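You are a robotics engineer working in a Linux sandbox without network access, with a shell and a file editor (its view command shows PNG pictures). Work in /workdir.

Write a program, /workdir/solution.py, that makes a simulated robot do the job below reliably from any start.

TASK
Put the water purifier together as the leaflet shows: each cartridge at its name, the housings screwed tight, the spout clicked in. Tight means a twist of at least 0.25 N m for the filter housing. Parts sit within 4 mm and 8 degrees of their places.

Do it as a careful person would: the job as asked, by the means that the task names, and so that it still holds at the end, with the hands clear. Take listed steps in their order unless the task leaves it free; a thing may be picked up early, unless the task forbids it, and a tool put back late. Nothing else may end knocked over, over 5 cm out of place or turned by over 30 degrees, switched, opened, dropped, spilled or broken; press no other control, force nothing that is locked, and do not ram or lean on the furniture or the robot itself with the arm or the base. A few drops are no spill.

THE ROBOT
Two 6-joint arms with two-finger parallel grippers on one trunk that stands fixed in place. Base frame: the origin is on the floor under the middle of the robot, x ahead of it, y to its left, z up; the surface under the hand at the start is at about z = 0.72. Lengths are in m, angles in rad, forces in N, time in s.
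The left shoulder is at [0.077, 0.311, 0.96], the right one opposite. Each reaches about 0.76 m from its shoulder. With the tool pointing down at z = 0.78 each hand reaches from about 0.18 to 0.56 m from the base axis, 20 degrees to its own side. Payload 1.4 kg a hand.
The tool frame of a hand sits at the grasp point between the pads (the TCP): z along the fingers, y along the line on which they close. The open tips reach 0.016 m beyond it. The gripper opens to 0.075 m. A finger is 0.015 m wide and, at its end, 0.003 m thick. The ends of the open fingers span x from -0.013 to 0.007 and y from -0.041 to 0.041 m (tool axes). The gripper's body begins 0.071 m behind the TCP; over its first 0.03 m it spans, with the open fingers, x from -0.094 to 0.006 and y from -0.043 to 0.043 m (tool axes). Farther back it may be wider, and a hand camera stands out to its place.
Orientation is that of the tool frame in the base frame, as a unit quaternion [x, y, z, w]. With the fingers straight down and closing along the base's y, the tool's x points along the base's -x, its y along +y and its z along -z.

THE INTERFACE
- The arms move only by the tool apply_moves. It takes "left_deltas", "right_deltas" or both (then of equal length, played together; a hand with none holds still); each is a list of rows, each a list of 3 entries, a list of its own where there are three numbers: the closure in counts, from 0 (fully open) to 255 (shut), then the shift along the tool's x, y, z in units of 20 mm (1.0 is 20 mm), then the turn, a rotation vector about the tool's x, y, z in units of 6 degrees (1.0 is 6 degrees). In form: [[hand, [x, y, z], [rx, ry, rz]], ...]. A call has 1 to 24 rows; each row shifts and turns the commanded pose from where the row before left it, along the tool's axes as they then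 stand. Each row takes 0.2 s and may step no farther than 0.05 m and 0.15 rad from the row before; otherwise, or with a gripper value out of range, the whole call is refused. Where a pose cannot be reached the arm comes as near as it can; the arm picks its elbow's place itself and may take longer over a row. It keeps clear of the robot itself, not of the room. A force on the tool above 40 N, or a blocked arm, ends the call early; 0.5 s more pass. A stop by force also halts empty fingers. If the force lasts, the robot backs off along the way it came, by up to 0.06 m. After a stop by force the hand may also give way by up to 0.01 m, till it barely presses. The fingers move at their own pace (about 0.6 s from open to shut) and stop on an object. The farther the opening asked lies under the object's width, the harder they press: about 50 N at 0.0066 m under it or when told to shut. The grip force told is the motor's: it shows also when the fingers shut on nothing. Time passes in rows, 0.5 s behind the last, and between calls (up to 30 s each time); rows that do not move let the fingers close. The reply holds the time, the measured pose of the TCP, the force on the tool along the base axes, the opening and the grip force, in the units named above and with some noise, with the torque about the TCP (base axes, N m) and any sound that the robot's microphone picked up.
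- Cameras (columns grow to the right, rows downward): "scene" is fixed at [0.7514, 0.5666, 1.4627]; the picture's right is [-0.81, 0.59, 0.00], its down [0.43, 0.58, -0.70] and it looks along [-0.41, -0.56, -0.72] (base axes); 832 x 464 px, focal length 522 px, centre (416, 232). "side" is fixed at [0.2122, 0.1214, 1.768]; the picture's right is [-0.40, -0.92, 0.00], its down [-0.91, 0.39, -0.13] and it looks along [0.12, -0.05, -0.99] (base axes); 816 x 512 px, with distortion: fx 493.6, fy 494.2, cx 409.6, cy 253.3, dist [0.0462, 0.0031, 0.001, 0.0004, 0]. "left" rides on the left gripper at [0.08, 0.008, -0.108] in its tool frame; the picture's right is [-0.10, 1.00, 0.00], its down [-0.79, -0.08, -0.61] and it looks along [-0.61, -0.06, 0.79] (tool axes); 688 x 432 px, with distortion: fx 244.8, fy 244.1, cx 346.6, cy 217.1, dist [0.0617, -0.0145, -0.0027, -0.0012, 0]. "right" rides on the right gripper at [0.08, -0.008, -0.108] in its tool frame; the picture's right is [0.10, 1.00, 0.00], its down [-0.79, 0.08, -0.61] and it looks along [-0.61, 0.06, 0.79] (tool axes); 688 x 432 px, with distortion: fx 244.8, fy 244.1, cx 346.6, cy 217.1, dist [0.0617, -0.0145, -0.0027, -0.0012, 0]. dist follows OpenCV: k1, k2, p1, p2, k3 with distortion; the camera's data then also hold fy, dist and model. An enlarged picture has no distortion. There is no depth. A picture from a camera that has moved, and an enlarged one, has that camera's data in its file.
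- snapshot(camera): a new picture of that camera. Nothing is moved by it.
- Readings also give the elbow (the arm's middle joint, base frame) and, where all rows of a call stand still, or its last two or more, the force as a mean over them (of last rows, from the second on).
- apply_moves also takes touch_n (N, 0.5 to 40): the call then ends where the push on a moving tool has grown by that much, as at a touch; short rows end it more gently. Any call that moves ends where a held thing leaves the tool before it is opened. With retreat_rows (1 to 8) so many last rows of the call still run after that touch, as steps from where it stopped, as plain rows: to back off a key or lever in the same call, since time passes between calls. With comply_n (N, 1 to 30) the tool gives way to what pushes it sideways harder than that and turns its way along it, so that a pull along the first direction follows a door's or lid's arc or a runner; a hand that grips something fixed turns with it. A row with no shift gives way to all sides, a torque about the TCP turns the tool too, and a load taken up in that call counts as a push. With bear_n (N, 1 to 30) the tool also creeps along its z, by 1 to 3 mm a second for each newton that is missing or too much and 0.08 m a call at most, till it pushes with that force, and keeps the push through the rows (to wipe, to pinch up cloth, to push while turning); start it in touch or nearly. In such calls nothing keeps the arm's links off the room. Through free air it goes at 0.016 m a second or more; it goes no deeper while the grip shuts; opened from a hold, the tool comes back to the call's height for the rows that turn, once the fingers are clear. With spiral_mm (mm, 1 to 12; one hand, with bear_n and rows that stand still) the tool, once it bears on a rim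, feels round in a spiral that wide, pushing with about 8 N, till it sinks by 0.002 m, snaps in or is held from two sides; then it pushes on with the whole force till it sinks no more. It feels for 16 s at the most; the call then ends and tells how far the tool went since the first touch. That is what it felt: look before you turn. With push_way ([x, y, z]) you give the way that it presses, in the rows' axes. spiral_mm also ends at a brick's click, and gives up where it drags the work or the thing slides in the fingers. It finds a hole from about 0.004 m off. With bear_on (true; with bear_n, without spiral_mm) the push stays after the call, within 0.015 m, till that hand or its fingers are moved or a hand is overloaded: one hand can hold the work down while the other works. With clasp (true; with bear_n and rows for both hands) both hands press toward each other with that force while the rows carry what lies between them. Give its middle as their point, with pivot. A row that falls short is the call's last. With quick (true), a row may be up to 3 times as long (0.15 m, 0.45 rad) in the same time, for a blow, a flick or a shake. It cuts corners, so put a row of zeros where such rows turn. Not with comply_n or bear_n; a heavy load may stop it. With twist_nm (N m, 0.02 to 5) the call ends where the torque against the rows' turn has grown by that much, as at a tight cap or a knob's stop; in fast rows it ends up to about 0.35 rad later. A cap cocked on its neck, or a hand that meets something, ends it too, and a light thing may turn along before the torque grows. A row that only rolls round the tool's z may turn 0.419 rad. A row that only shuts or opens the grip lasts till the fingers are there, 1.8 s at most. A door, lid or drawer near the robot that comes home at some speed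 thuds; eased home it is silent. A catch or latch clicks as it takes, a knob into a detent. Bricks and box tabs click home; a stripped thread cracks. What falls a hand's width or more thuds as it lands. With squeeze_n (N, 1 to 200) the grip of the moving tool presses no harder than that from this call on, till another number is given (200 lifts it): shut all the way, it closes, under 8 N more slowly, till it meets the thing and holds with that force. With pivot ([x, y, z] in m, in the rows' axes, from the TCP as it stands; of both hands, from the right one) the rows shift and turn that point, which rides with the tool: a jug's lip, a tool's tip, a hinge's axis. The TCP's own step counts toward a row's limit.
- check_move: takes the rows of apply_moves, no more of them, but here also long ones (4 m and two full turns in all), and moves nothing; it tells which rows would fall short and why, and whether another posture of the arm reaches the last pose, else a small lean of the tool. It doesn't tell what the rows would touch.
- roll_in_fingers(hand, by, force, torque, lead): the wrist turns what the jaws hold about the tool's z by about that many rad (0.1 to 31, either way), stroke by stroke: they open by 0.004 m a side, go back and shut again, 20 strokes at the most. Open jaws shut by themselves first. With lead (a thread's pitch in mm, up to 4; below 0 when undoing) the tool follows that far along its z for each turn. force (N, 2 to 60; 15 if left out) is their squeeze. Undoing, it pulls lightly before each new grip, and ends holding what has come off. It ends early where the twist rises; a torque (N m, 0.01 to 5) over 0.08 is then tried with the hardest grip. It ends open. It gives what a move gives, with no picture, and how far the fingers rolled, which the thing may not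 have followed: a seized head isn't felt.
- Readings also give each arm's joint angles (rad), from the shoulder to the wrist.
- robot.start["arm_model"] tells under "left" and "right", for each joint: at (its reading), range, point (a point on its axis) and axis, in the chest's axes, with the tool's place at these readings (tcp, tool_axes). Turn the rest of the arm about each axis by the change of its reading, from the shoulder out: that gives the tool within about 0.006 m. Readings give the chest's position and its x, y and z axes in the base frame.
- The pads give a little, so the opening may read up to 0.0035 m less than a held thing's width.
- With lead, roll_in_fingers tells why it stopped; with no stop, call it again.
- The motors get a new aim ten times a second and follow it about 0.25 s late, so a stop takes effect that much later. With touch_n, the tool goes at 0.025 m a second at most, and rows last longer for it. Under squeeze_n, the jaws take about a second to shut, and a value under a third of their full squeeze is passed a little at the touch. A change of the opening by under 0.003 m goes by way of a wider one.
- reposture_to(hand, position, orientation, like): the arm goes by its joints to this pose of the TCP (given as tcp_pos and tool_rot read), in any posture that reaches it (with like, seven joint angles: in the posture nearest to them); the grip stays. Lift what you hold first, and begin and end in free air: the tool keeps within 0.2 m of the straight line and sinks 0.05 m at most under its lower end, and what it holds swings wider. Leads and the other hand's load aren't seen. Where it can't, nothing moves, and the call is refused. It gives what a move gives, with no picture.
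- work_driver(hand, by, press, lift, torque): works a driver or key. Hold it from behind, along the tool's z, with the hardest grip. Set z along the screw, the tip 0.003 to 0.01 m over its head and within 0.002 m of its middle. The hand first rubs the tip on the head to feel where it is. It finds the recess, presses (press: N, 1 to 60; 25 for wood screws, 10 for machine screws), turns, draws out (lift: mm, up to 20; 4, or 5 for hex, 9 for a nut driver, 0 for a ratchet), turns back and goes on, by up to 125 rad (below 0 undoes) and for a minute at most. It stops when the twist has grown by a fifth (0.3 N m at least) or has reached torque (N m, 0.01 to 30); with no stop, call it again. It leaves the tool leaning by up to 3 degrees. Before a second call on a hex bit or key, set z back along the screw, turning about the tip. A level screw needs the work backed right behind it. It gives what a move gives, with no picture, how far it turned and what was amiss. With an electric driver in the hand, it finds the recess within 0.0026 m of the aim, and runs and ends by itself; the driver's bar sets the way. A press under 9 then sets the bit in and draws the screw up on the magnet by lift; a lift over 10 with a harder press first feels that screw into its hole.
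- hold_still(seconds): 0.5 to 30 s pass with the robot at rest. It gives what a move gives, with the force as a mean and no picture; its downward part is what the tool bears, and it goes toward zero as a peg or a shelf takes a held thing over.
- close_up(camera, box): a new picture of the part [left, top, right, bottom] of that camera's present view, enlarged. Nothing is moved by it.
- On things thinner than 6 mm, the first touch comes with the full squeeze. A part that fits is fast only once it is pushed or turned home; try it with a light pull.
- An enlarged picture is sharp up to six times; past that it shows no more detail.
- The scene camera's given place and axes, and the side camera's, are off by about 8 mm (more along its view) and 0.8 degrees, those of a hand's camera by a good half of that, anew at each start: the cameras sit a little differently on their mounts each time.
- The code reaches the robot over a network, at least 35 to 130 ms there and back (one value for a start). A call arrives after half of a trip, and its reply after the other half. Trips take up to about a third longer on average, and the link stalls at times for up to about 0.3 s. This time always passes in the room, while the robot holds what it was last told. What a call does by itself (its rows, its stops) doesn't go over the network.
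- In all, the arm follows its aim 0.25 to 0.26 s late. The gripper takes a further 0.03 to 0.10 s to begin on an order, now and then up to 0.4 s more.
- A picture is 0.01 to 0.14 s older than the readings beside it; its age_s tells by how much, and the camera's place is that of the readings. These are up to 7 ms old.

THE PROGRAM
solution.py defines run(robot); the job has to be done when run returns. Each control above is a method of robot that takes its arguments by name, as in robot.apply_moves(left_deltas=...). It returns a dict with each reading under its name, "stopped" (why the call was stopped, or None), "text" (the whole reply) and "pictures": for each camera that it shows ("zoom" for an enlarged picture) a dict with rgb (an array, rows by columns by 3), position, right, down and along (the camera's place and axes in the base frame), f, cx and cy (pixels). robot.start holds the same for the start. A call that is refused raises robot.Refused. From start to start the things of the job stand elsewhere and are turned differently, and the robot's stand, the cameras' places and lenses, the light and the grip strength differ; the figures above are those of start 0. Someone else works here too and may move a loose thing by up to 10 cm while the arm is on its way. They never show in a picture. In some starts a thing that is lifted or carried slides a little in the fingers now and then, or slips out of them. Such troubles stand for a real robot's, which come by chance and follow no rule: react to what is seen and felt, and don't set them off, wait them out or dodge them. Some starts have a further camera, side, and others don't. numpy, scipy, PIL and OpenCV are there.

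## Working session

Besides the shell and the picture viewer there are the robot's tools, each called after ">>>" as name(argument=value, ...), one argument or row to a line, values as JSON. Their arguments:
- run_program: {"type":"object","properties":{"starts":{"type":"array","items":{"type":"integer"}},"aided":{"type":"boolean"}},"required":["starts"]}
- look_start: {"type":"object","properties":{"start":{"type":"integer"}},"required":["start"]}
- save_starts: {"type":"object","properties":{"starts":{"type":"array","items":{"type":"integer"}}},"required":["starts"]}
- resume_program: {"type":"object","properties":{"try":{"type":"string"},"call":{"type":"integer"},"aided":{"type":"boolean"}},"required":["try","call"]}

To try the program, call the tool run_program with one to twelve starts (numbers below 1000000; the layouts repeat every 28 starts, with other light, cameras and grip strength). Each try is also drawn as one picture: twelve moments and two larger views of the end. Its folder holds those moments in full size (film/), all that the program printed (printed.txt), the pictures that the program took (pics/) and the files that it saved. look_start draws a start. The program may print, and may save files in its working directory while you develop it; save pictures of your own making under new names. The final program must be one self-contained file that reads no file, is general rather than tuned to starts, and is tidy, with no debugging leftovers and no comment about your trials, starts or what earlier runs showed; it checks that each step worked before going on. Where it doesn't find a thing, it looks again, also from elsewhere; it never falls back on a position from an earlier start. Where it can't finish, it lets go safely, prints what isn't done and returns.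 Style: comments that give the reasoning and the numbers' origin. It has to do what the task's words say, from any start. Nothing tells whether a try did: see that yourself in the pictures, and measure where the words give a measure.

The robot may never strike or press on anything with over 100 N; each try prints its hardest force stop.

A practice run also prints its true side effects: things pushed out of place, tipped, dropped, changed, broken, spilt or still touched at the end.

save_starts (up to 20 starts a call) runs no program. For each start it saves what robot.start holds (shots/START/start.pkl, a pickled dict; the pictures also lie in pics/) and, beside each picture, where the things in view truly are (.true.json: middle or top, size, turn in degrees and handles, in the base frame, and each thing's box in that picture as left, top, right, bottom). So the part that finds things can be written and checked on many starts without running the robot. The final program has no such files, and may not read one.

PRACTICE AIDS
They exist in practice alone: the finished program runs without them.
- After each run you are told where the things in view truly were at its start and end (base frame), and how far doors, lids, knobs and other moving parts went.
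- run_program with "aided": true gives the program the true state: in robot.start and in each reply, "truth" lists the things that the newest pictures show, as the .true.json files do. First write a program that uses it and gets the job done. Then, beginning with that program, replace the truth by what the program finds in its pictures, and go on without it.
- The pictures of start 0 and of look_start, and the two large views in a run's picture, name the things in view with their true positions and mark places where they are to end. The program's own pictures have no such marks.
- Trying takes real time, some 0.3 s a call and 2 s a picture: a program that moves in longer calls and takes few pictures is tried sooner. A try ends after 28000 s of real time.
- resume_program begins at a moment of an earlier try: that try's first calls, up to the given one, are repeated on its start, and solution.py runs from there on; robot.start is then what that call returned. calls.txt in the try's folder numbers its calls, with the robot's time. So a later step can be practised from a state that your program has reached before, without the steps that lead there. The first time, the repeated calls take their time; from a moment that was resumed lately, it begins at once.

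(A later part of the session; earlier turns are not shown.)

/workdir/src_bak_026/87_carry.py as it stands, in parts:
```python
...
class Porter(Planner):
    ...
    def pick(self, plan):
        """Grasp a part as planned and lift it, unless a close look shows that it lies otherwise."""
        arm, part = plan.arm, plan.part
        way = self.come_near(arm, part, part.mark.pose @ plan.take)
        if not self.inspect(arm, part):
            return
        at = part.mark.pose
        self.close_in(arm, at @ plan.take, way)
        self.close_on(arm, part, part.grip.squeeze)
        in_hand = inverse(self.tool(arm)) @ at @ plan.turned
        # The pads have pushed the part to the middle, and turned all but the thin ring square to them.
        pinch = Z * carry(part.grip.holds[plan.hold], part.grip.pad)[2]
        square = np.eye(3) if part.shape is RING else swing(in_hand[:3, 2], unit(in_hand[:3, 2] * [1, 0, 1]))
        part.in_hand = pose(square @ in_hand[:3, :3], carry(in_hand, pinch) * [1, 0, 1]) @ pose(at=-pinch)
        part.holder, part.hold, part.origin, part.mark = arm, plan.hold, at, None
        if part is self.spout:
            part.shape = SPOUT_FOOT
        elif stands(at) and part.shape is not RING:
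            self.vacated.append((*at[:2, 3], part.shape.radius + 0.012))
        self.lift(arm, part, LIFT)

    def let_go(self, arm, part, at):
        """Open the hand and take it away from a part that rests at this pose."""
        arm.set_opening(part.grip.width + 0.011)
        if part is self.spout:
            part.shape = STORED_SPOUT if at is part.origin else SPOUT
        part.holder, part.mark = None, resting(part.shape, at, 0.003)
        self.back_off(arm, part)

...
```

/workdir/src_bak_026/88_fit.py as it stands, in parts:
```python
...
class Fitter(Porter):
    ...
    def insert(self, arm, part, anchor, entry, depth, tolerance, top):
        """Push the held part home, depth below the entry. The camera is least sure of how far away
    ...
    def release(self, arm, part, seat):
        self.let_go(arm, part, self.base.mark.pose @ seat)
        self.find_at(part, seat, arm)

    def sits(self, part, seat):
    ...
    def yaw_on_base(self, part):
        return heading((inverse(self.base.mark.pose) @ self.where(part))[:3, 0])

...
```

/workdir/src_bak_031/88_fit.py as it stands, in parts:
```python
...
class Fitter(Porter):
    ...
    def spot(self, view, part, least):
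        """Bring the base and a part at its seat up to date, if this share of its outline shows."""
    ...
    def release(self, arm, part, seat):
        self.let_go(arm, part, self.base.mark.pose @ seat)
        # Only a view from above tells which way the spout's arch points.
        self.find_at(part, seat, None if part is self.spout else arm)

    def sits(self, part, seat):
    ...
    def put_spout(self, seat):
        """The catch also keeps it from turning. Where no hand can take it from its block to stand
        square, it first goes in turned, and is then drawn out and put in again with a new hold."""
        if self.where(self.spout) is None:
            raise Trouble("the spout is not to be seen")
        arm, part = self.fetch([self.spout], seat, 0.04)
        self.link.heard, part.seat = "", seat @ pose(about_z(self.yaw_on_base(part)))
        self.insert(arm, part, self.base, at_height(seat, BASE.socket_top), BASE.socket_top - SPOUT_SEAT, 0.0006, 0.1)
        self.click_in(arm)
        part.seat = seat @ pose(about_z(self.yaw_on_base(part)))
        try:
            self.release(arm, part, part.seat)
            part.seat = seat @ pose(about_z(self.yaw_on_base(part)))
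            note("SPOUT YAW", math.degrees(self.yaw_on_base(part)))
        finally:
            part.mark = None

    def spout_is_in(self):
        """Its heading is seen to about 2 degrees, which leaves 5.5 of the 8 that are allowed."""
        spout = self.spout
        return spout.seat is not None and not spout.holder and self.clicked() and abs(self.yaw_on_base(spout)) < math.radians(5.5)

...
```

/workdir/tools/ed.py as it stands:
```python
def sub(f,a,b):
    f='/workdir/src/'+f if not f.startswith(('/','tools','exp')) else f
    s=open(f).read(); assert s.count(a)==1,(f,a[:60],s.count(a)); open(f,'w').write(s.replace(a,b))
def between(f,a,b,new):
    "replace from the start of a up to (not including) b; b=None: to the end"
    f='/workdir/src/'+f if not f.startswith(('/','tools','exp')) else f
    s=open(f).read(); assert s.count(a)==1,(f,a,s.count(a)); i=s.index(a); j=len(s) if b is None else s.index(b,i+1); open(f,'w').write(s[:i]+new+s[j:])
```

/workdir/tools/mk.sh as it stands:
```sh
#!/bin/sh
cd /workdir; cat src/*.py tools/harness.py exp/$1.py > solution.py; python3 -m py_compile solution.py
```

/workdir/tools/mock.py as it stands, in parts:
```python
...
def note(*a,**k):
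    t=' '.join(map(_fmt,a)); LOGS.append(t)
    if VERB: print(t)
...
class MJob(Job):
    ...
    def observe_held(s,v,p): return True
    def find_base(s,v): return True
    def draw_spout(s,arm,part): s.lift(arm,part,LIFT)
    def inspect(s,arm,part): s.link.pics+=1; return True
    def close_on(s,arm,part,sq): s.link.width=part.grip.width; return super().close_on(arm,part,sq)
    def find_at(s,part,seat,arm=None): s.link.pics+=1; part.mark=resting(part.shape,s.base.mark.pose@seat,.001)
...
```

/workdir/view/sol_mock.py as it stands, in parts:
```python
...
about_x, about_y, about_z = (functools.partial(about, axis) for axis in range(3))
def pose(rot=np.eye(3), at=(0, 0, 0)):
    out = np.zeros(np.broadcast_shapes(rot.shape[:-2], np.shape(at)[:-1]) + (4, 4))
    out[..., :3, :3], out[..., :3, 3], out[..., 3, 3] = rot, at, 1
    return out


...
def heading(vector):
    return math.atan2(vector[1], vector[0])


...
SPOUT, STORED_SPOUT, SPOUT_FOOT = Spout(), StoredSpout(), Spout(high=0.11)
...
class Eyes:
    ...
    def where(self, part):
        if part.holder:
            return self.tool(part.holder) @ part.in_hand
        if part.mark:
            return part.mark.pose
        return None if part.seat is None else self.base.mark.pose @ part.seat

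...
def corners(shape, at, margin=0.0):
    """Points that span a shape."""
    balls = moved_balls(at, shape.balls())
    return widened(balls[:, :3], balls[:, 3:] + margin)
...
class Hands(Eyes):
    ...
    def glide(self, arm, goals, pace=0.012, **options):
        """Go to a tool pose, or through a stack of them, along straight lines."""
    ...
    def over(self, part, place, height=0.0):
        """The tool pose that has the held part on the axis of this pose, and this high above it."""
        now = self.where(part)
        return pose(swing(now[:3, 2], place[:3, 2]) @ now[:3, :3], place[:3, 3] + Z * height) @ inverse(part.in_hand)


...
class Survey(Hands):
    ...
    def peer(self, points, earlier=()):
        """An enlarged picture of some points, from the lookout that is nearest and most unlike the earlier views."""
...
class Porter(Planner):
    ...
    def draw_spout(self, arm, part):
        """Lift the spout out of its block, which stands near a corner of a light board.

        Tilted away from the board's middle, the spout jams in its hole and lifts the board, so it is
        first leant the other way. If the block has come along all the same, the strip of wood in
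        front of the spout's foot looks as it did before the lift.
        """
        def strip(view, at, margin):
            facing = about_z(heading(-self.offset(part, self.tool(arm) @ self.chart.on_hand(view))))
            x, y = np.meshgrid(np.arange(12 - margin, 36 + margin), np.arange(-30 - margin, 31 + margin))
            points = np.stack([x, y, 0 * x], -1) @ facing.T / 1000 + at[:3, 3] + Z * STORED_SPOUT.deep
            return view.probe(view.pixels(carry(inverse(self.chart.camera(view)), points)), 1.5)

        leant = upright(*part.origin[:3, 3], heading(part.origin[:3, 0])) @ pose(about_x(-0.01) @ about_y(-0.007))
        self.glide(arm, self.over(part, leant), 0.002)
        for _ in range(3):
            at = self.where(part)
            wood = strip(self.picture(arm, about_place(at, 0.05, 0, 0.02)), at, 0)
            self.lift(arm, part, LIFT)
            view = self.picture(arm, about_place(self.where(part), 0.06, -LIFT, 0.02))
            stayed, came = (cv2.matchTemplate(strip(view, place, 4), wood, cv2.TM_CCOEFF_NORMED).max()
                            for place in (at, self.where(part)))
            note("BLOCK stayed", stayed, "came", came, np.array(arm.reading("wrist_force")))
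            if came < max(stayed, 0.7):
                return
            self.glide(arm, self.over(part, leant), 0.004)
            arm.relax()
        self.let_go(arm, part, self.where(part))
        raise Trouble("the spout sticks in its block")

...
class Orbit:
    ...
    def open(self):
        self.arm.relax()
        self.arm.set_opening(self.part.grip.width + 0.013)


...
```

View /workdir/view/a.png

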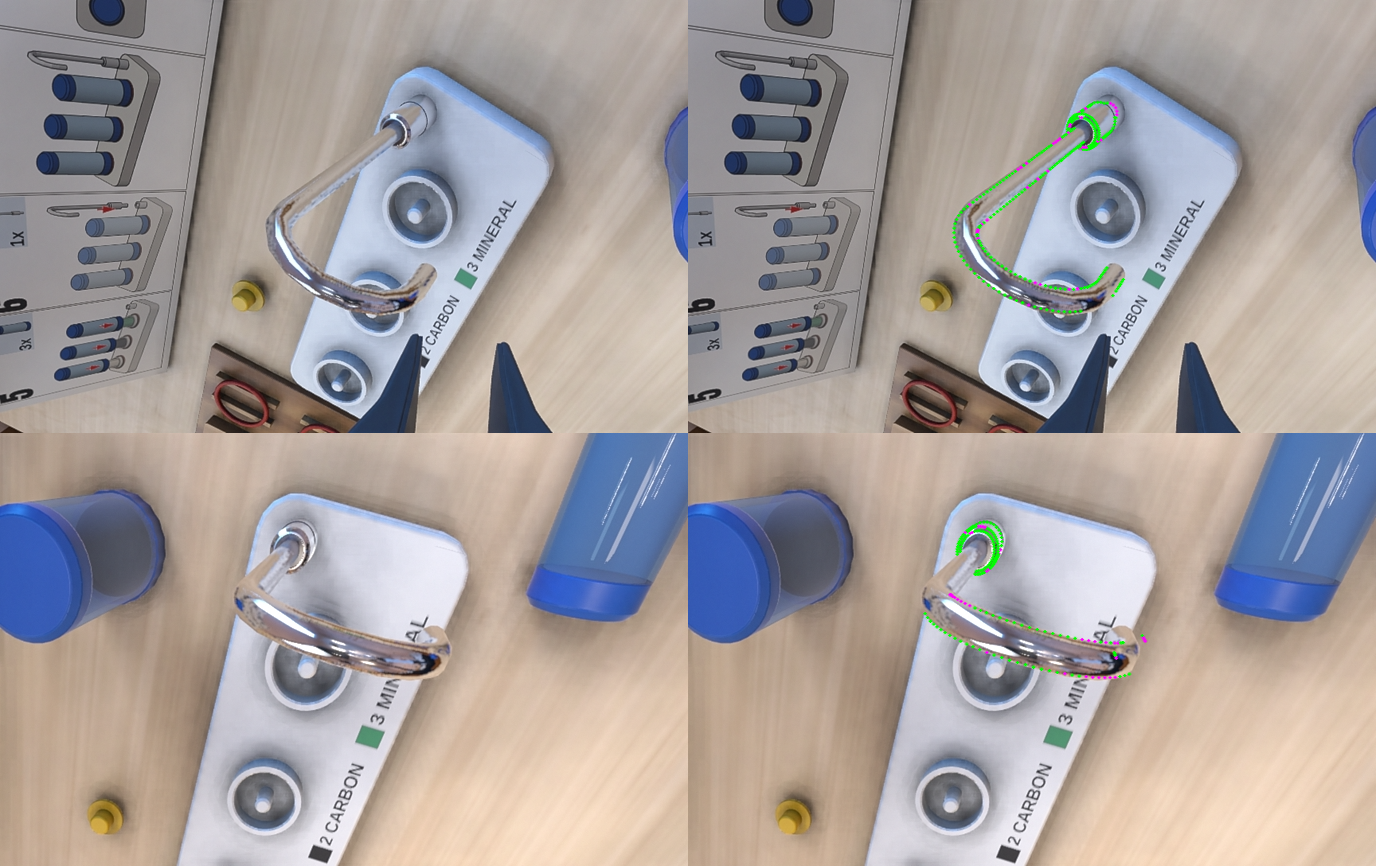

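```bash
cd /workdir; export OMP_NUM_THREADS=1; python3 - <<'E'
import sys; sys.path.insert(0,'tools')
from ed import *
sub('87_carry.py','''            self.glide(arm, self.over(part, leant), 0.004)
''','''            with contextlib.suppress(Stopped):
                self.glide(arm, self.over(part, leant), 0.004)
''')
sub('88_fit.py','''        # Only a view from above tells which way the spout's arch points.
        self.find_at(part, seat, None if part is self.spout else arm)
''','''        self.find_at(part, seat, arm)
''')
sub('88_fit.py','''        if part is self.spout:
            return abs(heading(off[:3, 0])) < math.radians(3)
''','')
between('88_fit.py','''        try:
            self.release(arm, part, part.seat)''','    def spout_is_in','''        try:
            self.let_go(arm, part, self.base.mark.pose @ part.seat)
            part.seat = seat @ pose(about_z(self.see_heading(part)))
        finally:
            part.mark = None

    def see_heading(self, part):
        """Views from above tell which way the fitted spout points, but one alone may be 4 degrees off."""
        views, yaws = [], []
        while len(yaws) < 3 and len(views) < 5:
            part.mark = None
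            views.append(self.peer(corners(SPOUT, self.where(part), 0.015), views))
            self.spot(views[-1], part, SPOUT.plain - 0.12)
            if part.mark:
                yaws.append(self.yaw_on_base(part))
        note("SPOUT YAW", np.degrees(yaws), math.degrees(np.median(yaws or [0])))
        return np.median(yaws or [self.yaw_on_base(part)])

''')
s=open('tools/mock.py').read()
s=s.replace("    def find_base(s,v): return True\n","    def find_base(s,v): return True\n    def see_heading(s,part): return s.yaw_on_base(part)\n")
open('tools/mock.py','w').write(s)
E
python3 tools/mock.py 9 | tail -1; cp -r src src_bak_035; sh tools/mk.sh full
```

```text
    plans 14 max cost [(1.26, 'housing'), (1.692, 'sediment'), (3.057, 'spout')] brush [] orbits ['1.957', '1.128', '0.8853']
```

>>> run_program(
  starts=[14,15,16,17,18,19,20,21,22,23,24,25],
)

```text
start 14: the program ran to its end; ended at 1356 s after 800 calls; force stops 0; side effects: none; picture: runs/035_start14/film.png
truly, at the start (base frame, m): purifier base middle [0.452, -0.061, 0.745], turned 92.0 degrees; seal ring middle [0.367, 0.15, 0.738], turned -90.0 degrees; sediment cartridge middle [0.533, 0.357, 0.77], turned -32.0 degrees; end plug middle [0.334, 0.05, 0.733], turned -63.0 degrees; seal ring middle [0.457, 0.15, 0.738], turned -90.0 degrees; carbon cartridge middle [0.65, 0.3, 0.77], turned -175.0 degrees; end plug middle [0.4, 0.329, 0.733], turned -130.0 degrees; seal ring middle [0.547, 0.149, 0.738], turned -90.0 degrees; mineral cartridge middle [0.5, 0.284, 0.778], turned 160.0 degrees; end plug middle [0.619, 0.218, 0.733], turned -70.0 degrees; filter housing middle [0.31, -0.318, 0.786], turned -147.0 degrees; filter housing middle [0.557, -0.446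, 0.794], turned 140.0 degrees; filter housing middle [0.487, -0.265, 0.786], turned 165.0 degrees; purifier spout middle [0.466, -0.505, 0.834], turned -74.0 degrees; cartridge board middle [0.457, 0.214, 0.731], turned -90.0 degrees; housing board middle [0.547, -0.431, 0.736], turned -74.0 degrees
truly, at the end (base frame, m): purifier base middle [0.452, -0.061, 0.745], turned 92.0 degrees; seal ring middle [0.444, -0.076, 0.752], turned -109.0 degrees; sediment cartridge middle [0.448, -0.159, 0.8], turned -98.0 degrees; end plug middle [0.44, 0.009, 0.852], turned -67.0 degrees; seal ring middle [0.441, 0.009, 0.752], turned -107.0 degrees; carbon cartridge middle [0.444, -0.075, 0.8], turned 122.0 degrees; end plug middle [0.444, -0.075, 0.852], turned 179.0 degrees; seal ring middle [0.448, -0.159, 0.752], turned -114.0 degrees; mineral cartridge middle [0.44, 0.009, 0.8], turned 130.0 degrees; end plug middle [0.668, 0.25, 0.733], turned -70.0 degrees; filter housing middle [0.31, -0.318, 0.786], turned -147.0 degrees; filter housing middle [0.557, -0.446, 0.794], turned 140.0 degrees; filter housing middle [0.487, -0.265, 0.786], turned 165.0 degrees; purifier spout middle [0.466, -0.505, 0.834], turned -74.0 degrees; side rail middle [0.49, 0.511, 0.742], turned 0.0 degrees; post cap middle [0.355, 0.632, 0.737], turned -90.0 degrees
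Mishap: the sediment cartridge is not to be seen.
Mishap: the end plug is not where it was.
Mishap: the end plug is not where it was.
Mishap: the end plug is not where it was.
Mishap: the end plug is not where it was.
Mishap: the end plug is not where it was.
Mishap: the end plug is not where it was.
Not done: fit the end plug at neck 1; fit the housing at neck 3; tighten the housing at neck 3; fit the housing at neck 2; tighten the housing at neck 2; fit the housing at neck 1; tighten the housing at neck 1; click the spout in, arch to the front.
time 1355.5 calls 801 800 wall 1436 robot 1258 cpu 143

start 15: the program ran to its end; ended at 2058 s after 1170 calls; force stops 0; side effects: none; picture: runs/035_start15/film.png
truly, at the start (base frame, m): purifier base middle [0.546, -0.068, 0.745], turned 105.0 degrees; seal ring middle [0.351, 0.226, 0.738], turned -96.0 degrees; sediment cartridge middle [0.469, 0.376, 0.778], turned -123.0 degrees; end plug middle [0.409, -0.054, 0.733], turned 139.0 degrees; seal ring middle [0.44, 0.217, 0.738], turned -96.0 degrees; carbon cartridge middle [0.674, 0.308, 0.77], turned 26.0 degrees; end plug middle [0.406, 0.052, 0.733], turned -105.0 degrees; seal ring middle [0.53, 0.207, 0.738], turned -96.0 degrees; mineral cartridge middle [0.369, 0.38, 0.778], turned 16.0 degrees; end plug middle [0.446, 0.125, 0.733], turned 41.0 degrees; filter housing middle [0.372, -0.314, 0.794], turned -86.0 degrees; filter housing middle [0.536, -0.362, 0.794], turned 144.0 degrees; filter housing middle [0.65, -0.322, 0.786], turned -131.0 degrees; purifier spout middle [0.371, -0.405, 0.834], turned -86.0 degrees; side rail middle [0.49, 0.561, 0.742], turned 0.0 degrees; side rail middle [0.49, 0.615, 0.742], turned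 0.0 degrees
truly, at the end (base frame, m): purifier base middle [0.546, -0.068, 0.745], turned 105.0 degrees; seal ring middle [0.521, -0.003, 0.752], turned -145.0 degrees; sediment cartridge middle [0.562, -0.165, 0.8], turned 173.0 degrees; end plug middle [0.541, -0.084, 0.852], turned 123.0 degrees; seal ring middle [0.563, -0.165, 0.752], turned -155.0 degrees; carbon cartridge middle [0.541, -0.084, 0.8], turned -34.0 degrees; end plug middle [0.521, -0.003, 0.852], turned -118.0 degrees; seal ring middle [0.58, 0.223, 0.731], turned -63.0 degrees; mineral cartridge middle [0.52, -0.003, 0.8], turned -44.0 degrees; end plug middle [0.562, -0.165, 0.852], turned 9.0 degrees; filter housing middle [0.542, -0.084, 0.821], turned -22.0 degrees; filter housing middle [0.52, -0.002, 0.821], turned -140.0 degrees; filter housing middle [0.563, -0.165, 0.821], turned -91.0 degrees; purifier spout middle [0.509, 0.048, 0.853], turned 104.0 degrees; housing board middle [0.464, -0.347, 0.736], turned -86.0 degrees; cartridge board middle [0.445, 0.285, 0.731], turned -94.0 degrees
Mishap: the seal ring is not where it was.
Mishap: the seal ring is not where it was.
Mishap: the seal ring is not where it was.
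Mishap: stopped in row 4 (left hand): the held thing left the tool; the commanded pose is now the measured one.
Mishap: the seal ring is not where it was.
Mishap: the seal ring is not where it was.
The purifier is put together.
time 2058.3 calls 1171 1170 wall 2293 robot 2111 cpu 146

start 16: the program ran to its end; ended at 1233 s after 707 calls; force stops 0; side effects: none; picture: runs/035_start16/film.png
truly, at the start (base frame, m): purifier base middle [0.423, -0.015, 0.745], turned -20.0 degrees; seal ring middle [0.335, 0.156, 0.738], turned -90.0 degrees; sediment cartridge middle [0.481, 0.3, 0.778], turned 9.0 degrees; end plug middle [0.579, 0.314, 0.733], turned -53.0 degrees; seal ring middle [0.425, 0.156, 0.738], turned -90.0 degrees; carbon cartridge middle [0.594, 0.148, 0.77], turned 72.0 degrees; end plug middle [0.27, 0.262, 0.733], turned 85.0 degrees; seal ring middle [0.515, 0.156, 0.738], turned -90.0 degrees; mineral cartridge middle [0.337, 0.317, 0.778], turned -86.0 degrees; end plug middle [0.424, 0.351, 0.733], turned -47.0 degrees; filter housing middle [0.373, -0.27, 0.786], turned -66.0 degrees; filter housing middle [0.465, -0.266, 0.786], turned 76.0 degrees; filter housing middle [0.508, -0.383, 0.794], turned -121.0 degrees; purifier spout middle [0.302, -0.477, 0.834], turned -87.0 degrees; cartridge board middle [0.425, 0.22, 0.731], turned -90.0 degrees; housing board middle [0.398, -0.423, 0.736], turned -87.0 degrees
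truly, at the end (base frame, m): purifier base middle [0.425, -0.015, 0.745], turned -19.0 degrees; seal ring middle [0.494, -0.03, 0.752], turned -133.0 degrees; sediment cartridge middle [0.335, 0.025, 0.8], turned -27.0 degrees; end plug middle [0.494, -0.03, 0.852], turned -96.0 degrees; seal ring middle [0.415, -0.003, 0.752], turned -102.0 degrees; carbon cartridge middle [0.415, -0.002, 0.8], turned 57.0 degrees; end plug middle [0.335, 0.025, 0.852], turned 95.0 degrees; seal ring middle [0.336, 0.025, 0.752], turned -135.0 degrees; mineral cartridge middle [0.494, -0.029, 0.8], turned -77.0 degrees; end plug middle [0.415, -0.002, 0.852], turned -88.0 degrees; filter housing middle [0.415, -0.002, 0.821], turned -57.0 degrees; filter housing middle [0.335, 0.025, 0.821], turned 87.0 degrees; filter housing middle [0.494, -0.03, 0.821], turned -86.0 degrees; purifier spout middle [0.542, -0.048, 0.853], turned -20.0 degrees; housing board middle [0.398, -0.422, 0.736], turned -87.0 degrees; side rail middle [0.44, 0.511, 0.742], turned 0.0 degrees
The purifier is put together.
time 1232.7 calls 708 707 wall 1721 robot 1649 cpu 45

start 17: the program ran to its end; ended at 2427 s after 1332 calls; force stops 1, the hardest at 40 N; side effects: none; picture: runs/035_start17/film.png
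truly, at the start (base frame, m): purifier base middle [0.48, -0.078, 0.745], turned -88.0 degrees; seal ring middle [0.379, 0.152, 0.738], turned -91.0 degrees; sediment cartridge middle [0.484, 0.359, 0.77], turned 19.0 degrees; end plug middle [0.294, -0.003, 0.733], turned -29.0 degrees; seal ring middle [0.469, 0.15, 0.738], turned -91.0 degrees; carbon cartridge middle [0.52, 0.264, 0.778], turned -151.0 degrees; end plug middle [0.467, 0.26, 0.741], turned 93.0 degrees; seal ring middle [0.559, 0.148, 0.738], turned -91.0 degrees; mineral cartridge middle [0.351, 0.341, 0.77], turned 141.0 degrees; end plug middle [0.621, 0.343, 0.733], turned -92.0 degrees; filter housing middle [0.411, -0.424, 0.794], turned -2.0 degrees; filter housing middle [0.561, -0.271, 0.786], turned 152.0 degrees; filter housing middle [0.683, -0.413, 0.746], turned -87.0 degrees; purifier spout middle [0.373, -0.493, 0.834], turned -82.0 degrees; cartridge board middle [0.47, 0.214, 0.731], turned -91.0 degrees; side rail middle [0.49, 0.511, 0.742], turned 0.0 degrees
truly, at the end (base frame, m): purifier base middle [0.482, -0.076, 0.745], turned -90.0 degrees; seal ring middle [0.489, 0.022, 0.752], turned -103.0 degrees; sediment cartridge middle [0.489, 0.022, 0.8], turned -37.0 degrees; end plug middle [0.489, 0.022, 0.852], turned -45.0 degrees; seal ring middle [0.49, -0.062, 0.752], turned -119.0 degrees; carbon cartridge middle [0.49, -0.062, 0.8], turned 148.0 degrees; end plug middle [0.49, -0.061, 0.852], turned 60.0 degrees; seal ring middle [0.49, -0.145, 0.752], turned -133.0 degrees; mineral cartridge middle [0.49, -0.146, 0.8], turned 57.0 degrees; end plug middle [0.49, -0.146, 0.852], turned -145.0 degrees; filter housing middle [0.49, -0.062, 0.821], turned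 -5.0 degrees; filter housing middle [0.49, 0.022, 0.821], turned 178.0 degrees; filter housing middle [0.683, -0.413, 0.746], turned -87.0 degrees; purifier spout middle [0.373, -0.493, 0.834], turned -82.0 degrees; housing board middle [0.463, -0.431, 0.736], turned -82.0 degrees; side rail middle [0.49, 0.511, 0.742], turned 0.0 degrees
Mishap: stopped in row 2 (right hand): the force on the tool passed its limit at 40 N (the readings are from after the stop); the commanded pose is now the measured one.
Mishap: the housing is not to be seen.
Mishap: the housing is not to be seen.
Mishap: the housing is not to be seen.
Mishap: the housing is not to be seen.
Mishap: the housing is not to be seen.
Mishap: the housing is not to be seen.
Not done: fit the housing at neck 3; tighten the housing at neck 3; click the spout in, arch to the front.
time 2426.7 calls 1333 1332 wall 2399 robot 2176 cpu 185

start 18: the program ran to its end; ended at 1474 s after 762 calls; force stops 0; side effects: wf seal1 is still touched; picture: runs/035_start18/film.png
truly, at the start (base frame, m): purifier base middle [0.321, -0.123, 0.745], turned 13.0 degrees; seal ring middle [0.285, 0.156, 0.738], turned -90.0 degrees; sediment cartridge middle [0.282, 0.372, 0.77], turned -115.0 degrees; end plug middle [0.418, 0.09, 0.733], turned 104.0 degrees; seal ring middle [0.375, 0.156, 0.738], turned -90.0 degrees; carbon cartridge middle [0.469, 0.318, 0.778], turned 76.0 degrees; end plug middle [0.349, 0.278, 0.741], turned -45.0 degrees; seal ring middle [0.465, 0.156, 0.738], turned -90.0 degrees; mineral cartridge middle [0.184, 0.133, 0.77], turned 43.0 degrees; end plug middle [0.406, 0.35, 0.733], turned -98.0 degrees; filter housing middle [0.26, -0.324, 0.794], turned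 -59.0 degrees; filter housing middle [0.511, -0.268, 0.746], turned 159.0 degrees; filter housing middle [0.628, -0.37, 0.786], turned 100.0 degrees; purifier spout middle [0.234, -0.435, 0.834], turned -98.0 degrees; housing board middle [0.338, -0.399, 0.736], turned -98.0 degrees; cartridge board middle [0.375, 0.22, 0.731], turned -90.0 degrees
truly, at the end (base frame, m): purifier base middle [0.321, -0.123, 0.745], turned 13.0 degrees; seal ring middle [0.306, -0.118, 0.752], turned -148.0 degrees; sediment cartridge middle [0.282, 0.372, 0.77], turned -115.0 degrees; end plug middle [0.418, 0.09, 0.733], turned 104.0 degrees; seal ring middle [0.295, 0.419, 0.995], turned -2.0 degrees; carbon cartridge middle [0.486, 0.319, 0.778], turned 76.0 degrees; end plug middle [0.367, 0.279, 0.741], turned -44.0 degrees; seal ring middle [0.388, -0.1, 0.752], turned -151.0 degrees; mineral cartridge middle [0.184, 0.133, 0.77], turned 43.0 degrees; end plug middle [0.406, 0.35, 0.733], turned -98.0 degrees; filter housing middle [0.26, -0.324, 0.794], turned -59.0 degrees; filter housing middle [0.511, -0.268, 0.746], turned 159.0 degrees; filter housing middle [0.628, -0.37, 0.786], turned 100.0 degrees; purifier spout middle [0.234, -0.435, 0.834], turned -98.0 degrees; housing board middle [0.338, -0.399, 0.736], turned -98.0 degrees; side rail middle [0.39, 0.511, 0.742], turned 0.0 degrees
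Mishap: the seal ring is not where it was.
Mishap: the seal ring is not where it was.
Mishap: the seal ring is not to be seen.
Mishap: the seal ring is not to be seen.
Mishap: the seal ring is not to be seen.
Mishap: the seal ring is not to be seen.
Mishap: the seal ring is not to be seen.
Not done: fit the seal ring at neck 1; fit the mineral cartridge at neck 3; fit the carbon cartridge at neck 2; fit the sediment cartridge at neck 1; fit the end plug at neck 3; fit the end plug at neck 2; fit the end plug at neck 1; fit the housing at neck 3; tighten the housing at neck 3; fit the housing at neck 2; tighten the housing at neck 2; fit the housing at neck 1; tighten the housing at neck 1; click the spout in, arch to the front.
time 1473.9 calls 763 762 wall 1851 robot 1600 cpu 204

start 19: the program ran to its end; ended at 1396 s after 844 calls; force stops 0; side effects: none; picture: runs/035_start19/film.png
truly, at the start (base frame, m): purifier base middle [0.539, 0.089, 0.745], turned -128.0 degrees; seal ring middle [0.435, 0.306, 0.738], turned -90.0 degrees; sediment cartridge middle [0.514, 0.452, 0.778], turned 76.0 degrees; end plug middle [0.483, 0.51, 0.733], turned 114.0 degrees; seal ring middle [0.525, 0.306, 0.738], turned -90.0 degrees; carbon cartridge middle [0.648, 0.45, 0.778], turned 75.0 degrees; end plug middle [0.581, 0.413, 0.741], turned -6.0 degrees; seal ring middle [0.615, 0.306, 0.738], turned -90.0 degrees; mineral cartridge middle [0.404, 0.427, 0.778], turned -15.0 degrees; end plug middle [0.36, 0.341, 0.733], turned -23.0 degrees; filter housing middle [0.435, -0.116, 0.786], turned 10.0 degrees; filter housing middle [0.487, -0.292, 0.794], turned 82.0 degrees; filter housing middle [0.641, -0.115, 0.746], turned 164.0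 degrees; purifier spout middle [0.401, -0.316, 0.834], turned -93.0 degrees; post cap middle [0.405, 0.782, 0.737], turned -90.0 degrees; corner post middle [0.405, 0.845, 0.793], turned -90.0 degrees
truly, at the end (base frame, m): purifier base middle [0.539, 0.089, 0.745], turned -128.0 degrees; seal ring middle [0.553, 0.096, 0.752], turned -109.0 degrees; sediment cartridge middle [0.606, 0.162, 0.8], turned 3.0 degrees; end plug middle [0.553, 0.096, 0.852], turned 73.0 degrees; seal ring middle [0.605, 0.162, 0.752], turned -107.0 degrees; carbon cartridge middle [0.553, 0.096, 0.8], turned 43.0 degrees; end plug middle [0.606, 0.162, 0.852], turned -28.0 degrees; seal ring middle [0.503, 0.029, 0.752], turned -130.0 degrees; mineral cartridge middle [0.502, 0.03, 0.8], turned -61.0 degrees; end plug middle [0.502, 0.03, 0.852], turned -62.0 degrees; filter housing middle [0.606, 0.162, 0.821], turned 22.0 degrees; filter housing middle [0.554, 0.096, 0.821], turned 173.0 degrees; filter housing middle [0.502, 0.029, 0.821], turned 132.0 degrees; purifier spout middle [0.349, -0.275, 0.733], turned 42.0 degrees; housing board middle [0.502, -0.271, 0.736], turned -93.0 degrees; cartridge board middle [0.525, 0.37, 0.731], turned -90.0 degrees
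Mishap: a place is out of reach.
Mishap: a place is out of reach.
Mishap: a place is out of reach.
Mishap: a place is out of reach.
Mishap: a place is out of reach.
Mishap: a place is out of reach.
While clearing away: stopped in row 10 (right hand): the held thing left the tool; the commanded pose is now the measured one.
Not done: click the spout in, arch to the front.
time 1396.2 calls 845 844 wall 1952 robot 1864 cpu 70

start 20: the program ran to its end; ended at 1906 s after 1021 calls; force stops 0; side effects: wf sediment on the floor; wf seal2 on the floor; wf mineral on the floor; picture: runs/035_start20/film.png
truly, at the start (base frame, m): purifier base middle [0.569, 0.078, 0.745], turned 94.0 degrees; seal ring middle [0.426, 0.309, 0.738], turned -89.0 degrees; sediment cartridge middle [0.511, 0.458, 0.778], turned 32.0 degrees; end plug middle [0.377, 0.075, 0.733], turned 180.0 degrees; seal ring middle [0.516, 0.311, 0.738], turned -89.0 degrees; carbon cartridge middle [0.618, 0.453, 0.778], turned -39.0 degrees; end plug middle [0.423, 0.212, 0.733], turned 101.0 degrees; seal ring middle [0.606, 0.313, 0.738], turned -89.0 degrees; mineral cartridge middle [0.325, 0.452, 0.77], turned 130.0 degrees; end plug middle [0.359, 0.202, 0.733], turned -176.0 degrees; filter housing middle [0.382, -0.119, 0.786], turned -11.0 degrees; filter housing middle [0.436, -0.128, 0.751], turned -148.0 degrees; filter housing middle [0.651, -0.198, 0.794], turned 56.0 degrees; purifier spout middle [0.455, -0.323, 0.834], turned -88.0 degrees; post cap middle [0.405, 0.782, 0.737], turned -90.0 degrees; side rail middle [0.54, 0.661, 0.742], turned 0.0 degrees
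truly, at the end (base frame, m): purifier base middle [0.569, 0.079, 0.745], turned 94.0 degrees; seal ring middle [0.562, 0.063, 0.752], turned -127.0 degrees; sediment cartridge middle [-0.756, -0.033, 0.018], turned -147.0 degrees; end plug middle [0.377, 0.072, 0.733], turned -126.0 degrees; seal ring middle [0.568, -0.019, 0.752], turned -127.0 degrees; carbon cartridge middle [0.602, 0.571, 0.738], turned -153.0 degrees; end plug middle [0.425, 0.125, 0.733], turned 145.0 degrees; seal ring middle [-0.371, -0.363, 0.028], turned -39.0 degrees; mineral cartridge middle [-0.585, 0.386, 0.018], turned -85.0 degrees; end plug middle [0.346, -0.077, 0.733], turned -76.0 degrees; filter housing middle [0.382, -0.119, 0.786], turned -11.0 degrees; filter housing middle [0.436, -0.128, 0.751], turned -147.0 degrees; filter housing middle [0.651, -0.198, 0.794], turned 56.0 degrees; purifier spout middle [0.455, -0.323, 0.834], turned -88.0 degrees; cartridge board middle [0.292, 0.263, 0.731], turned -177.0 degrees; tea packet middle [0.53, -0.54, 0.731], turned -82.0 degrees
Mishap: stopped in row 9 (left hand): the held thing left the tool; the commanded pose is now the measured one.
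Mishap: the seal ring is not where it was.
Mishap: the seal ring is not where it was.
Mishap: the seal ring is not to be seen.
Mishap: the seal ring is not to be seen.
Mishap: the seal ring is not to be seen.
Mishap: the seal ring is not to be seen.
Mishap: the seal ring is not to be seen.
CAP
time 1906.1 calls 1022 1021 wall 1839 robot 1530 cpu 263

start 21: the program ran to its end; ended at 822 s after 512 calls; force stops 0; side effects: none; picture: runs/035_start21/film.png
truly, at the start (base frame, m): purifier base middle [0.301, 0.053, 0.745], turned -124.0 degrees; seal ring middle [0.285, 0.256, 0.738], turned -90.0 degrees; sediment cartridge middle [0.377, 0.463, 0.77], turned -14.0 degrees; end plug middle [0.247, 0.357, 0.741], turned -137.0 degrees; seal ring middle [0.375, 0.256, 0.738], turned -90.0 degrees; carbon cartridge middle [0.51, 0.491, 0.737], turned 1.0 degrees; end plug middle [0.216, 0.422, 0.733], turned 161.0 degrees; seal ring middle [0.465, 0.256, 0.738], turned -90.0 degrees; mineral cartridge middle [0.274, 0.443, 0.77], turned 176.0 degrees; end plug middle [0.509, 0.364, 0.741], turned 92.0 degrees; filter housing middle [0.206, -0.176, 0.786], turned -22.0 degrees; filter housing middle [0.3, -0.292, 0.794], turned -179.0 degrees; filter housing middle [0.394, -0.15, 0.786], turned -130.0 degrees; purifier spout middle [0.252, -0.391, 0.834], turned -84.0 degrees; cartridge board middle [0.375, 0.32, 0.731], turned -90.0 degrees; side rail middle [0.39, 0.611, 0.742], turned 0.0 degrees
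truly, at the end (base frame, m): purifier base middle [0.301, 0.053, 0.745], turned -124.0 degrees; seal ring middle [0.363, 0.129, 0.752], turned -69.0 degrees; sediment cartridge middle [0.363, 0.128, 0.8], turned -16.0 degrees; end plug middle [0.315, 0.059, 0.852], turned 133.0 degrees; seal ring middle [0.316, 0.059, 0.752], turned -125.0 degrees; carbon cartridge middle [0.315, 0.059, 0.8], turned -44.0 degrees; end plug middle [0.268, -0.009, 0.852], turned 156.0 degrees; seal ring middle [0.268, -0.01, 0.752], turned -147.0 degrees; mineral cartridge middle [0.268, -0.009, 0.8], turned 59.0 degrees; end plug middle [0.538, 0.366, 0.732], turned 84.0 degrees; filter housing middle [0.206, -0.176, 0.786], turned -22.0 degrees; filter housing middle [0.3, -0.292, 0.794], turned -179.0 degrees; filter housing middle [0.394, -0.15, 0.786], turned -130.0 degrees; purifier spout middle [0.252, -0.391, 0.834], turned -84.0 degrees; housing board middle [0.344, -0.332, 0.736], turned -84.0 degrees; cartridge board middle [0.375, 0.319, 0.731], turned -91.0 degrees
Mishap: the end plug is not where it was.
Mishap: no hand can take the end plug to its place.
Mishap: no hand can take the end plug to its place.
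Mishap: no hand can take the end plug to its place.
Mishap: no hand can take the end plug to its place.
Mishap: no hand can take the end plug to its place.
Mishap: no hand can take the end plug to its place.
Not done: fit the end plug at neck 1; fit the housing at neck 3; tighten the housing at neck 3; fit the housing at neck 2; tighten the housing at neck 2; fit the housing at neck 1; tighten the housing at neck 1; click the spout in, arch to the front.
time 821.6 calls 513 512 wall 912 robot 783 cpu 98

start 22: the program ran to its end; ended at 1231 s after 694 calls; force stops 0; side effects: none; picture: runs/035_start22/film.png
truly, at the start (base frame, m): purifier base middle [0.395, -0.13, 0.745], turned -90.0 degrees; seal ring middle [0.299, 0.074, 0.738], turned -84.0 degrees; sediment cartridge middle [0.308, 0.296, 0.77], turned -53.0 degrees; end plug middle [0.219, 0.228, 0.733], turned 69.0 degrees; seal ring middle [0.389, 0.083, 0.738], turned -84.0 degrees; carbon cartridge middle [0.503, 0.247, 0.778], turned -127.0 degrees; end plug middle [0.296, -0.164, 0.733], turned -146.0 degrees; seal ring middle [0.478, 0.092, 0.738], turned -84.0 degrees; mineral cartridge middle [0.197, 0.139, 0.737], turned 96.0 degrees; end plug middle [0.487, -0.019, 0.733], turned -40.0 degrees; filter housing middle [0.295, -0.305, 0.786], turned 86.0 degrees; filter housing middle [0.433, -0.466, 0.794], turned 8.0 degrees; filter housing middle [0.504, -0.307, 0.786], turned 7.0 degrees; purifier spout middle [0.322, -0.564, 0.834], turned -73.0 degrees; cartridge board middle [0.383, 0.147, 0.731], turned -84.0 degrees; housing board middle [0.401, -0.488, 0.736], turned -73.0 degrees
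truly, at the end (base frame, m): purifier base middle [0.394, -0.129, 0.745], turned -91.0 degrees; seal ring middle [0.402, -0.115, 0.752], turned -130.0 degrees; sediment cartridge middle [0.403, -0.031, 0.8], turned -48.0 degrees; end plug middle [0.4, -0.199, 0.852], turned -45.0 degrees; seal ring middle [0.404, -0.031, 0.752], turned -97.0 degrees; carbon cartridge middle [0.401, -0.115, 0.8], turned -171.0 degrees; end plug middle [0.403, -0.03, 0.852], turned -156.0 degrees; seal ring middle [0.401, -0.199, 0.752], turned -116.0 degrees; mineral cartridge middle [0.4, -0.199, 0.8], turned 147.0 degrees; end plug middle [0.402, -0.115, 0.852], turned -85.0 degrees; filter housing middle [0.401, -0.199, 0.821], turned 83.0 degrees; filter housing middle [0.403, -0.031, 0.821], turned 62.0 degrees; filter housing middle [0.402, -0.115, 0.821], turned 55.0 degrees; purifier spout middle [0.398, -0.251, 0.853], turned -91.0 degrees; side rail middle [0.39, 0.461, 0.742], turned 0.0 degrees; side rail middle [0.39, 0.515, 0.742], turned 0.0 degrees
The purifier is put together.
time 1231.1 calls 695 694 wall 1690 robot 1622 cpu 45

start 23: the program ran to its end; ended at 1434 s after 803 calls; force stops 0; side effects: none; picture: runs/035_start23/film.png
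truly, at the start (base frame, m): purifier base middle [0.458, -0.073, 0.745], turned -95.0 degrees; seal ring middle [0.302, 0.181, 0.738], turned -99.0 degrees; sediment cartridge middle [0.383, 0.302, 0.778], turned 138.0 degrees; end plug middle [0.467, 0.396, 0.733], turned 179.0 degrees; seal ring middle [0.391, 0.166, 0.738], turned -99.0 degrees; carbon cartridge middle [0.609, 0.181, 0.77], turned 174.0 degrees; end plug middle [0.355, 0.041, 0.733], turned 111.0 degrees; seal ring middle [0.48, 0.152, 0.738], turned -99.0 degrees; mineral cartridge middle [0.284, 0.309, 0.778], turned -116.0 degrees; end plug middle [0.475, 0.255, 0.741], turned -56.0 degrees; filter housing middle [0.237, -0.176, 0.786], turned -88.0 degrees; filter housing middle [0.454, -0.324, 0.794], turned -94.0 degrees; filter housing middle [0.53, -0.392, 0.794], turned 34.0 degrees; purifier spout middle [0.302, -0.384, 0.834], turned -101.0 degrees; cartridge board middle [0.401, 0.23, 0.731], turned -99.0 degrees; housing board middle [0.407, -0.352, 0.736], turned -100.0 degrees
truly, at the end (base frame, m): purifier base middle [0.459, -0.073, 0.745], turned -94.0 degrees; seal ring middle [0.462, -0.143, 0.752], turned -90.0 degrees; sediment cartridge middle [0.474, 0.024, 0.8], turned 85.0 degrees; end plug middle [0.468, -0.059, 0.852], turned 118.0 degrees; seal ring middle [0.475, 0.024, 0.752], turned -107.0 degrees; carbon cartridge middle [0.469, -0.059, 0.8], turned 117.0 degrees; end plug middle [0.463, -0.143, 0.852], turned -8.0 degrees; seal ring middle [0.469, -0.06, 0.752], turned -125.0 degrees; mineral cartridge middle [0.463, -0.143, 0.8], turned 157.0 degrees; end plug middle [0.474, 0.024, 0.852], turned -75.0 degrees; filter housing middle [0.462, -0.143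, 0.821], turned -104.0 degrees; filter housing middle [0.475, 0.025, 0.821], turned -9.0 degrees; filter housing middle [0.468, -0.059, 0.821], turned 69.0 degrees; purifier spout middle [0.457, -0.194, 0.853], turned -96.0 degrees; housing board middle [0.406, -0.355, 0.736], turned -100.0 degrees; side rail middle [0.44, 0.561, 0.742], turned 0.0 degrees
Mishap: the end plug is not where it was.
The purifier is put together.
time 1433.9 calls 804 803 wall 1920 robot 1850 cpu 57

start 24: the program ran to its end; ended at 1835 s after 1078 calls; force stops 0; side effects: none; picture: runs/035_start24/film.png
truly, at the start (base frame, m): purifier base middle [0.502, -0.063, 0.745], turned -88.0 degrees; seal ring middle [0.349, 0.138, 0.738], turned -89.0 degrees; sediment cartridge middle [0.394, 0.276, 0.778], turned 170.0 degrees; end plug middle [0.368, -0.045, 0.733], turned -102.0 degrees; seal ring middle [0.439, 0.14, 0.738], turned -89.0 degrees; carbon cartridge middle [0.639, 0.344, 0.738], turned 124.0 degrees; end plug middle [0.451, 0.348, 0.733], turned -100.0 degrees; seal ring middle [0.529, 0.142, 0.738], turned -89.0 degrees; mineral cartridge middle [0.362, 0.348, 0.77], turned -135.0 degrees; end plug middle [0.354, 0.022, 0.733], turned 39.0 degrees; filter housing middle [0.357, -0.257, 0.786], turned -147.0 degrees; filter housing middle [0.528, -0.428, 0.794], turned -85.0 degrees; filter housing middle [0.575, -0.267, 0.786], turned -69.0 degrees; purifier spout middle [0.407, -0.465, 0.834], turned -99.0 degrees; post cap middle [0.355, 0.632, 0.737], turned -90.0 degrees; corner post middle [0.355, 0.695, 0.793], turned -90.0 degrees
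truly, at the end (base frame, m): purifier base middle [0.503, -0.062, 0.745], turned -89.0 degrees; seal ring middle [0.509, 0.036, 0.752], turned -79.0 degrees; sediment cartridge middle [0.508, 0.036, 0.8], turned -176.0 degrees; end plug middle [0.508, 0.036, 0.852], turned -89.0 degrees; seal ring middle [0.511, -0.048, 0.752], turned -106.0 degrees; carbon cartridge middle [0.51, -0.048, 0.8], turned -179.0 degrees; end plug middle [0.512, -0.132, 0.852], turned -119.0 degrees; seal ring middle [0.512, -0.132, 0.752], turned -108.0 degrees; mineral cartridge middle [0.512, -0.132, 0.8], turned 152.0 degrees; end plug middle [0.51, -0.048, 0.852], turned 29.0 degrees; filter housing middle [0.512, -0.132, 0.821], turned -154.0 degrees; filter housing middle [0.51, -0.048, 0.821], turned -27.0 degrees; filter housing middle [0.509, 0.036, 0.821], turned -47.0 degrees; purifier spout middle [0.438, -0.48, 0.735], turned 56.0 degrees; housing board middle [0.511, -0.431, 0.736], turned -99.0 degrees; side rail middle [0.49, 0.511, 0.742], turned 0.0 degrees
Mishap: the end plug does not come to rest over its place.
Mishap: the spout does not click in.
Mishap: the spout does not click in.
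Mishap: the spout does not click in.
Mishap: the spout does not click in.
Mishap: the base is not where it was.
Mishap: the base is not where it was.
Not done: click the spout in, arch to the front.
time 1834.7 calls 1079 1078 wall 2304 robot 2200 cpu 76

start 25: the program ran to its end; ended at 1570 s after 943 calls; force stops 0; side effects: none; picture: runs/035_start25/film.png
truly, at the start (base frame, m): purifier base middle [0.565, -0.067, 0.745], turned -71.0 degrees; seal ring middle [0.435, 0.156, 0.738], turned -90.0 degrees; sediment cartridge middle [0.515, 0.313, 0.778], turned -172.0 degrees; end plug middle [0.336, -0.041, 0.733], turned 163.0 degrees; seal ring middle [0.525, 0.156, 0.738], turned -90.0 degrees; carbon cartridge middle [0.65, 0.279, 0.778], turned -71.0 degrees; end plug middle [0.382, 0.061, 0.733], turned -58.0 degrees; seal ring middle [0.615, 0.156, 0.738], turned -90.0 degrees; mineral cartridge middle [0.493, 0.381, 0.738], turned 90.0 degrees; end plug middle [0.362, 0.344, 0.733], turned -96.0 degrees; filter housing middle [0.439, -0.322, 0.794], turned -70.0 degrees; filter housing middle [0.574, -0.422, 0.794], turned 118.0 degrees; filter housing middle [0.67, -0.283, 0.786], turned 101.0 degrees; purifier spout middle [0.361, -0.428, 0.834], turned -107.0 degrees; cartridge board middle [0.525, 0.22, 0.731], turned -90.0 degrees; housing board middle [0.469, -0.408, 0.736], turned -106.0 degrees
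truly, at the end (base frame, m): purifier base middle [0.565, -0.067, 0.745], turned -71.0 degrees; seal ring middle [0.568, -0.051, 0.752], turned -108.0 degrees; sediment cartridge middle [0.54, 0.029, 0.8], turned 144.0 degrees; end plug middle [0.595, -0.13, 0.852], turned 134.0 degrees; seal ring middle [0.596, -0.13, 0.752], turned -111.0 degrees; carbon cartridge middle [0.568, -0.051, 0.8], turned -126.0 degrees; end plug middle [0.567, -0.051, 0.852], turned -80.0 degrees; seal ring middle [0.54, 0.028, 0.752], turned -102.0 degrees; mineral cartridge middle [0.595, -0.13, 0.8], turned 153.0 degrees; end plug middle [0.54, 0.029, 0.852], turned -135.0 degrees; filter housing middle [0.596, -0.13, 0.821], turned -52.0 degrees; filter housing middle [0.54, 0.028, 0.821], turned 148.0 degrees; filter housing middle [0.568, -0.051, 0.821], turned 133.0 degrees; purifier spout middle [0.611, -0.18, 0.853], turned -72.0 degrees; housing board middle [0.469, -0.408, 0.736], turned -106.0 degrees; post cap middle [0.405, 0.632, 0.737], turned -90.0 degrees
The purifier is put together.
time 1569.9 calls 944 943 wall 2124 robot 2061 cpu 51
```

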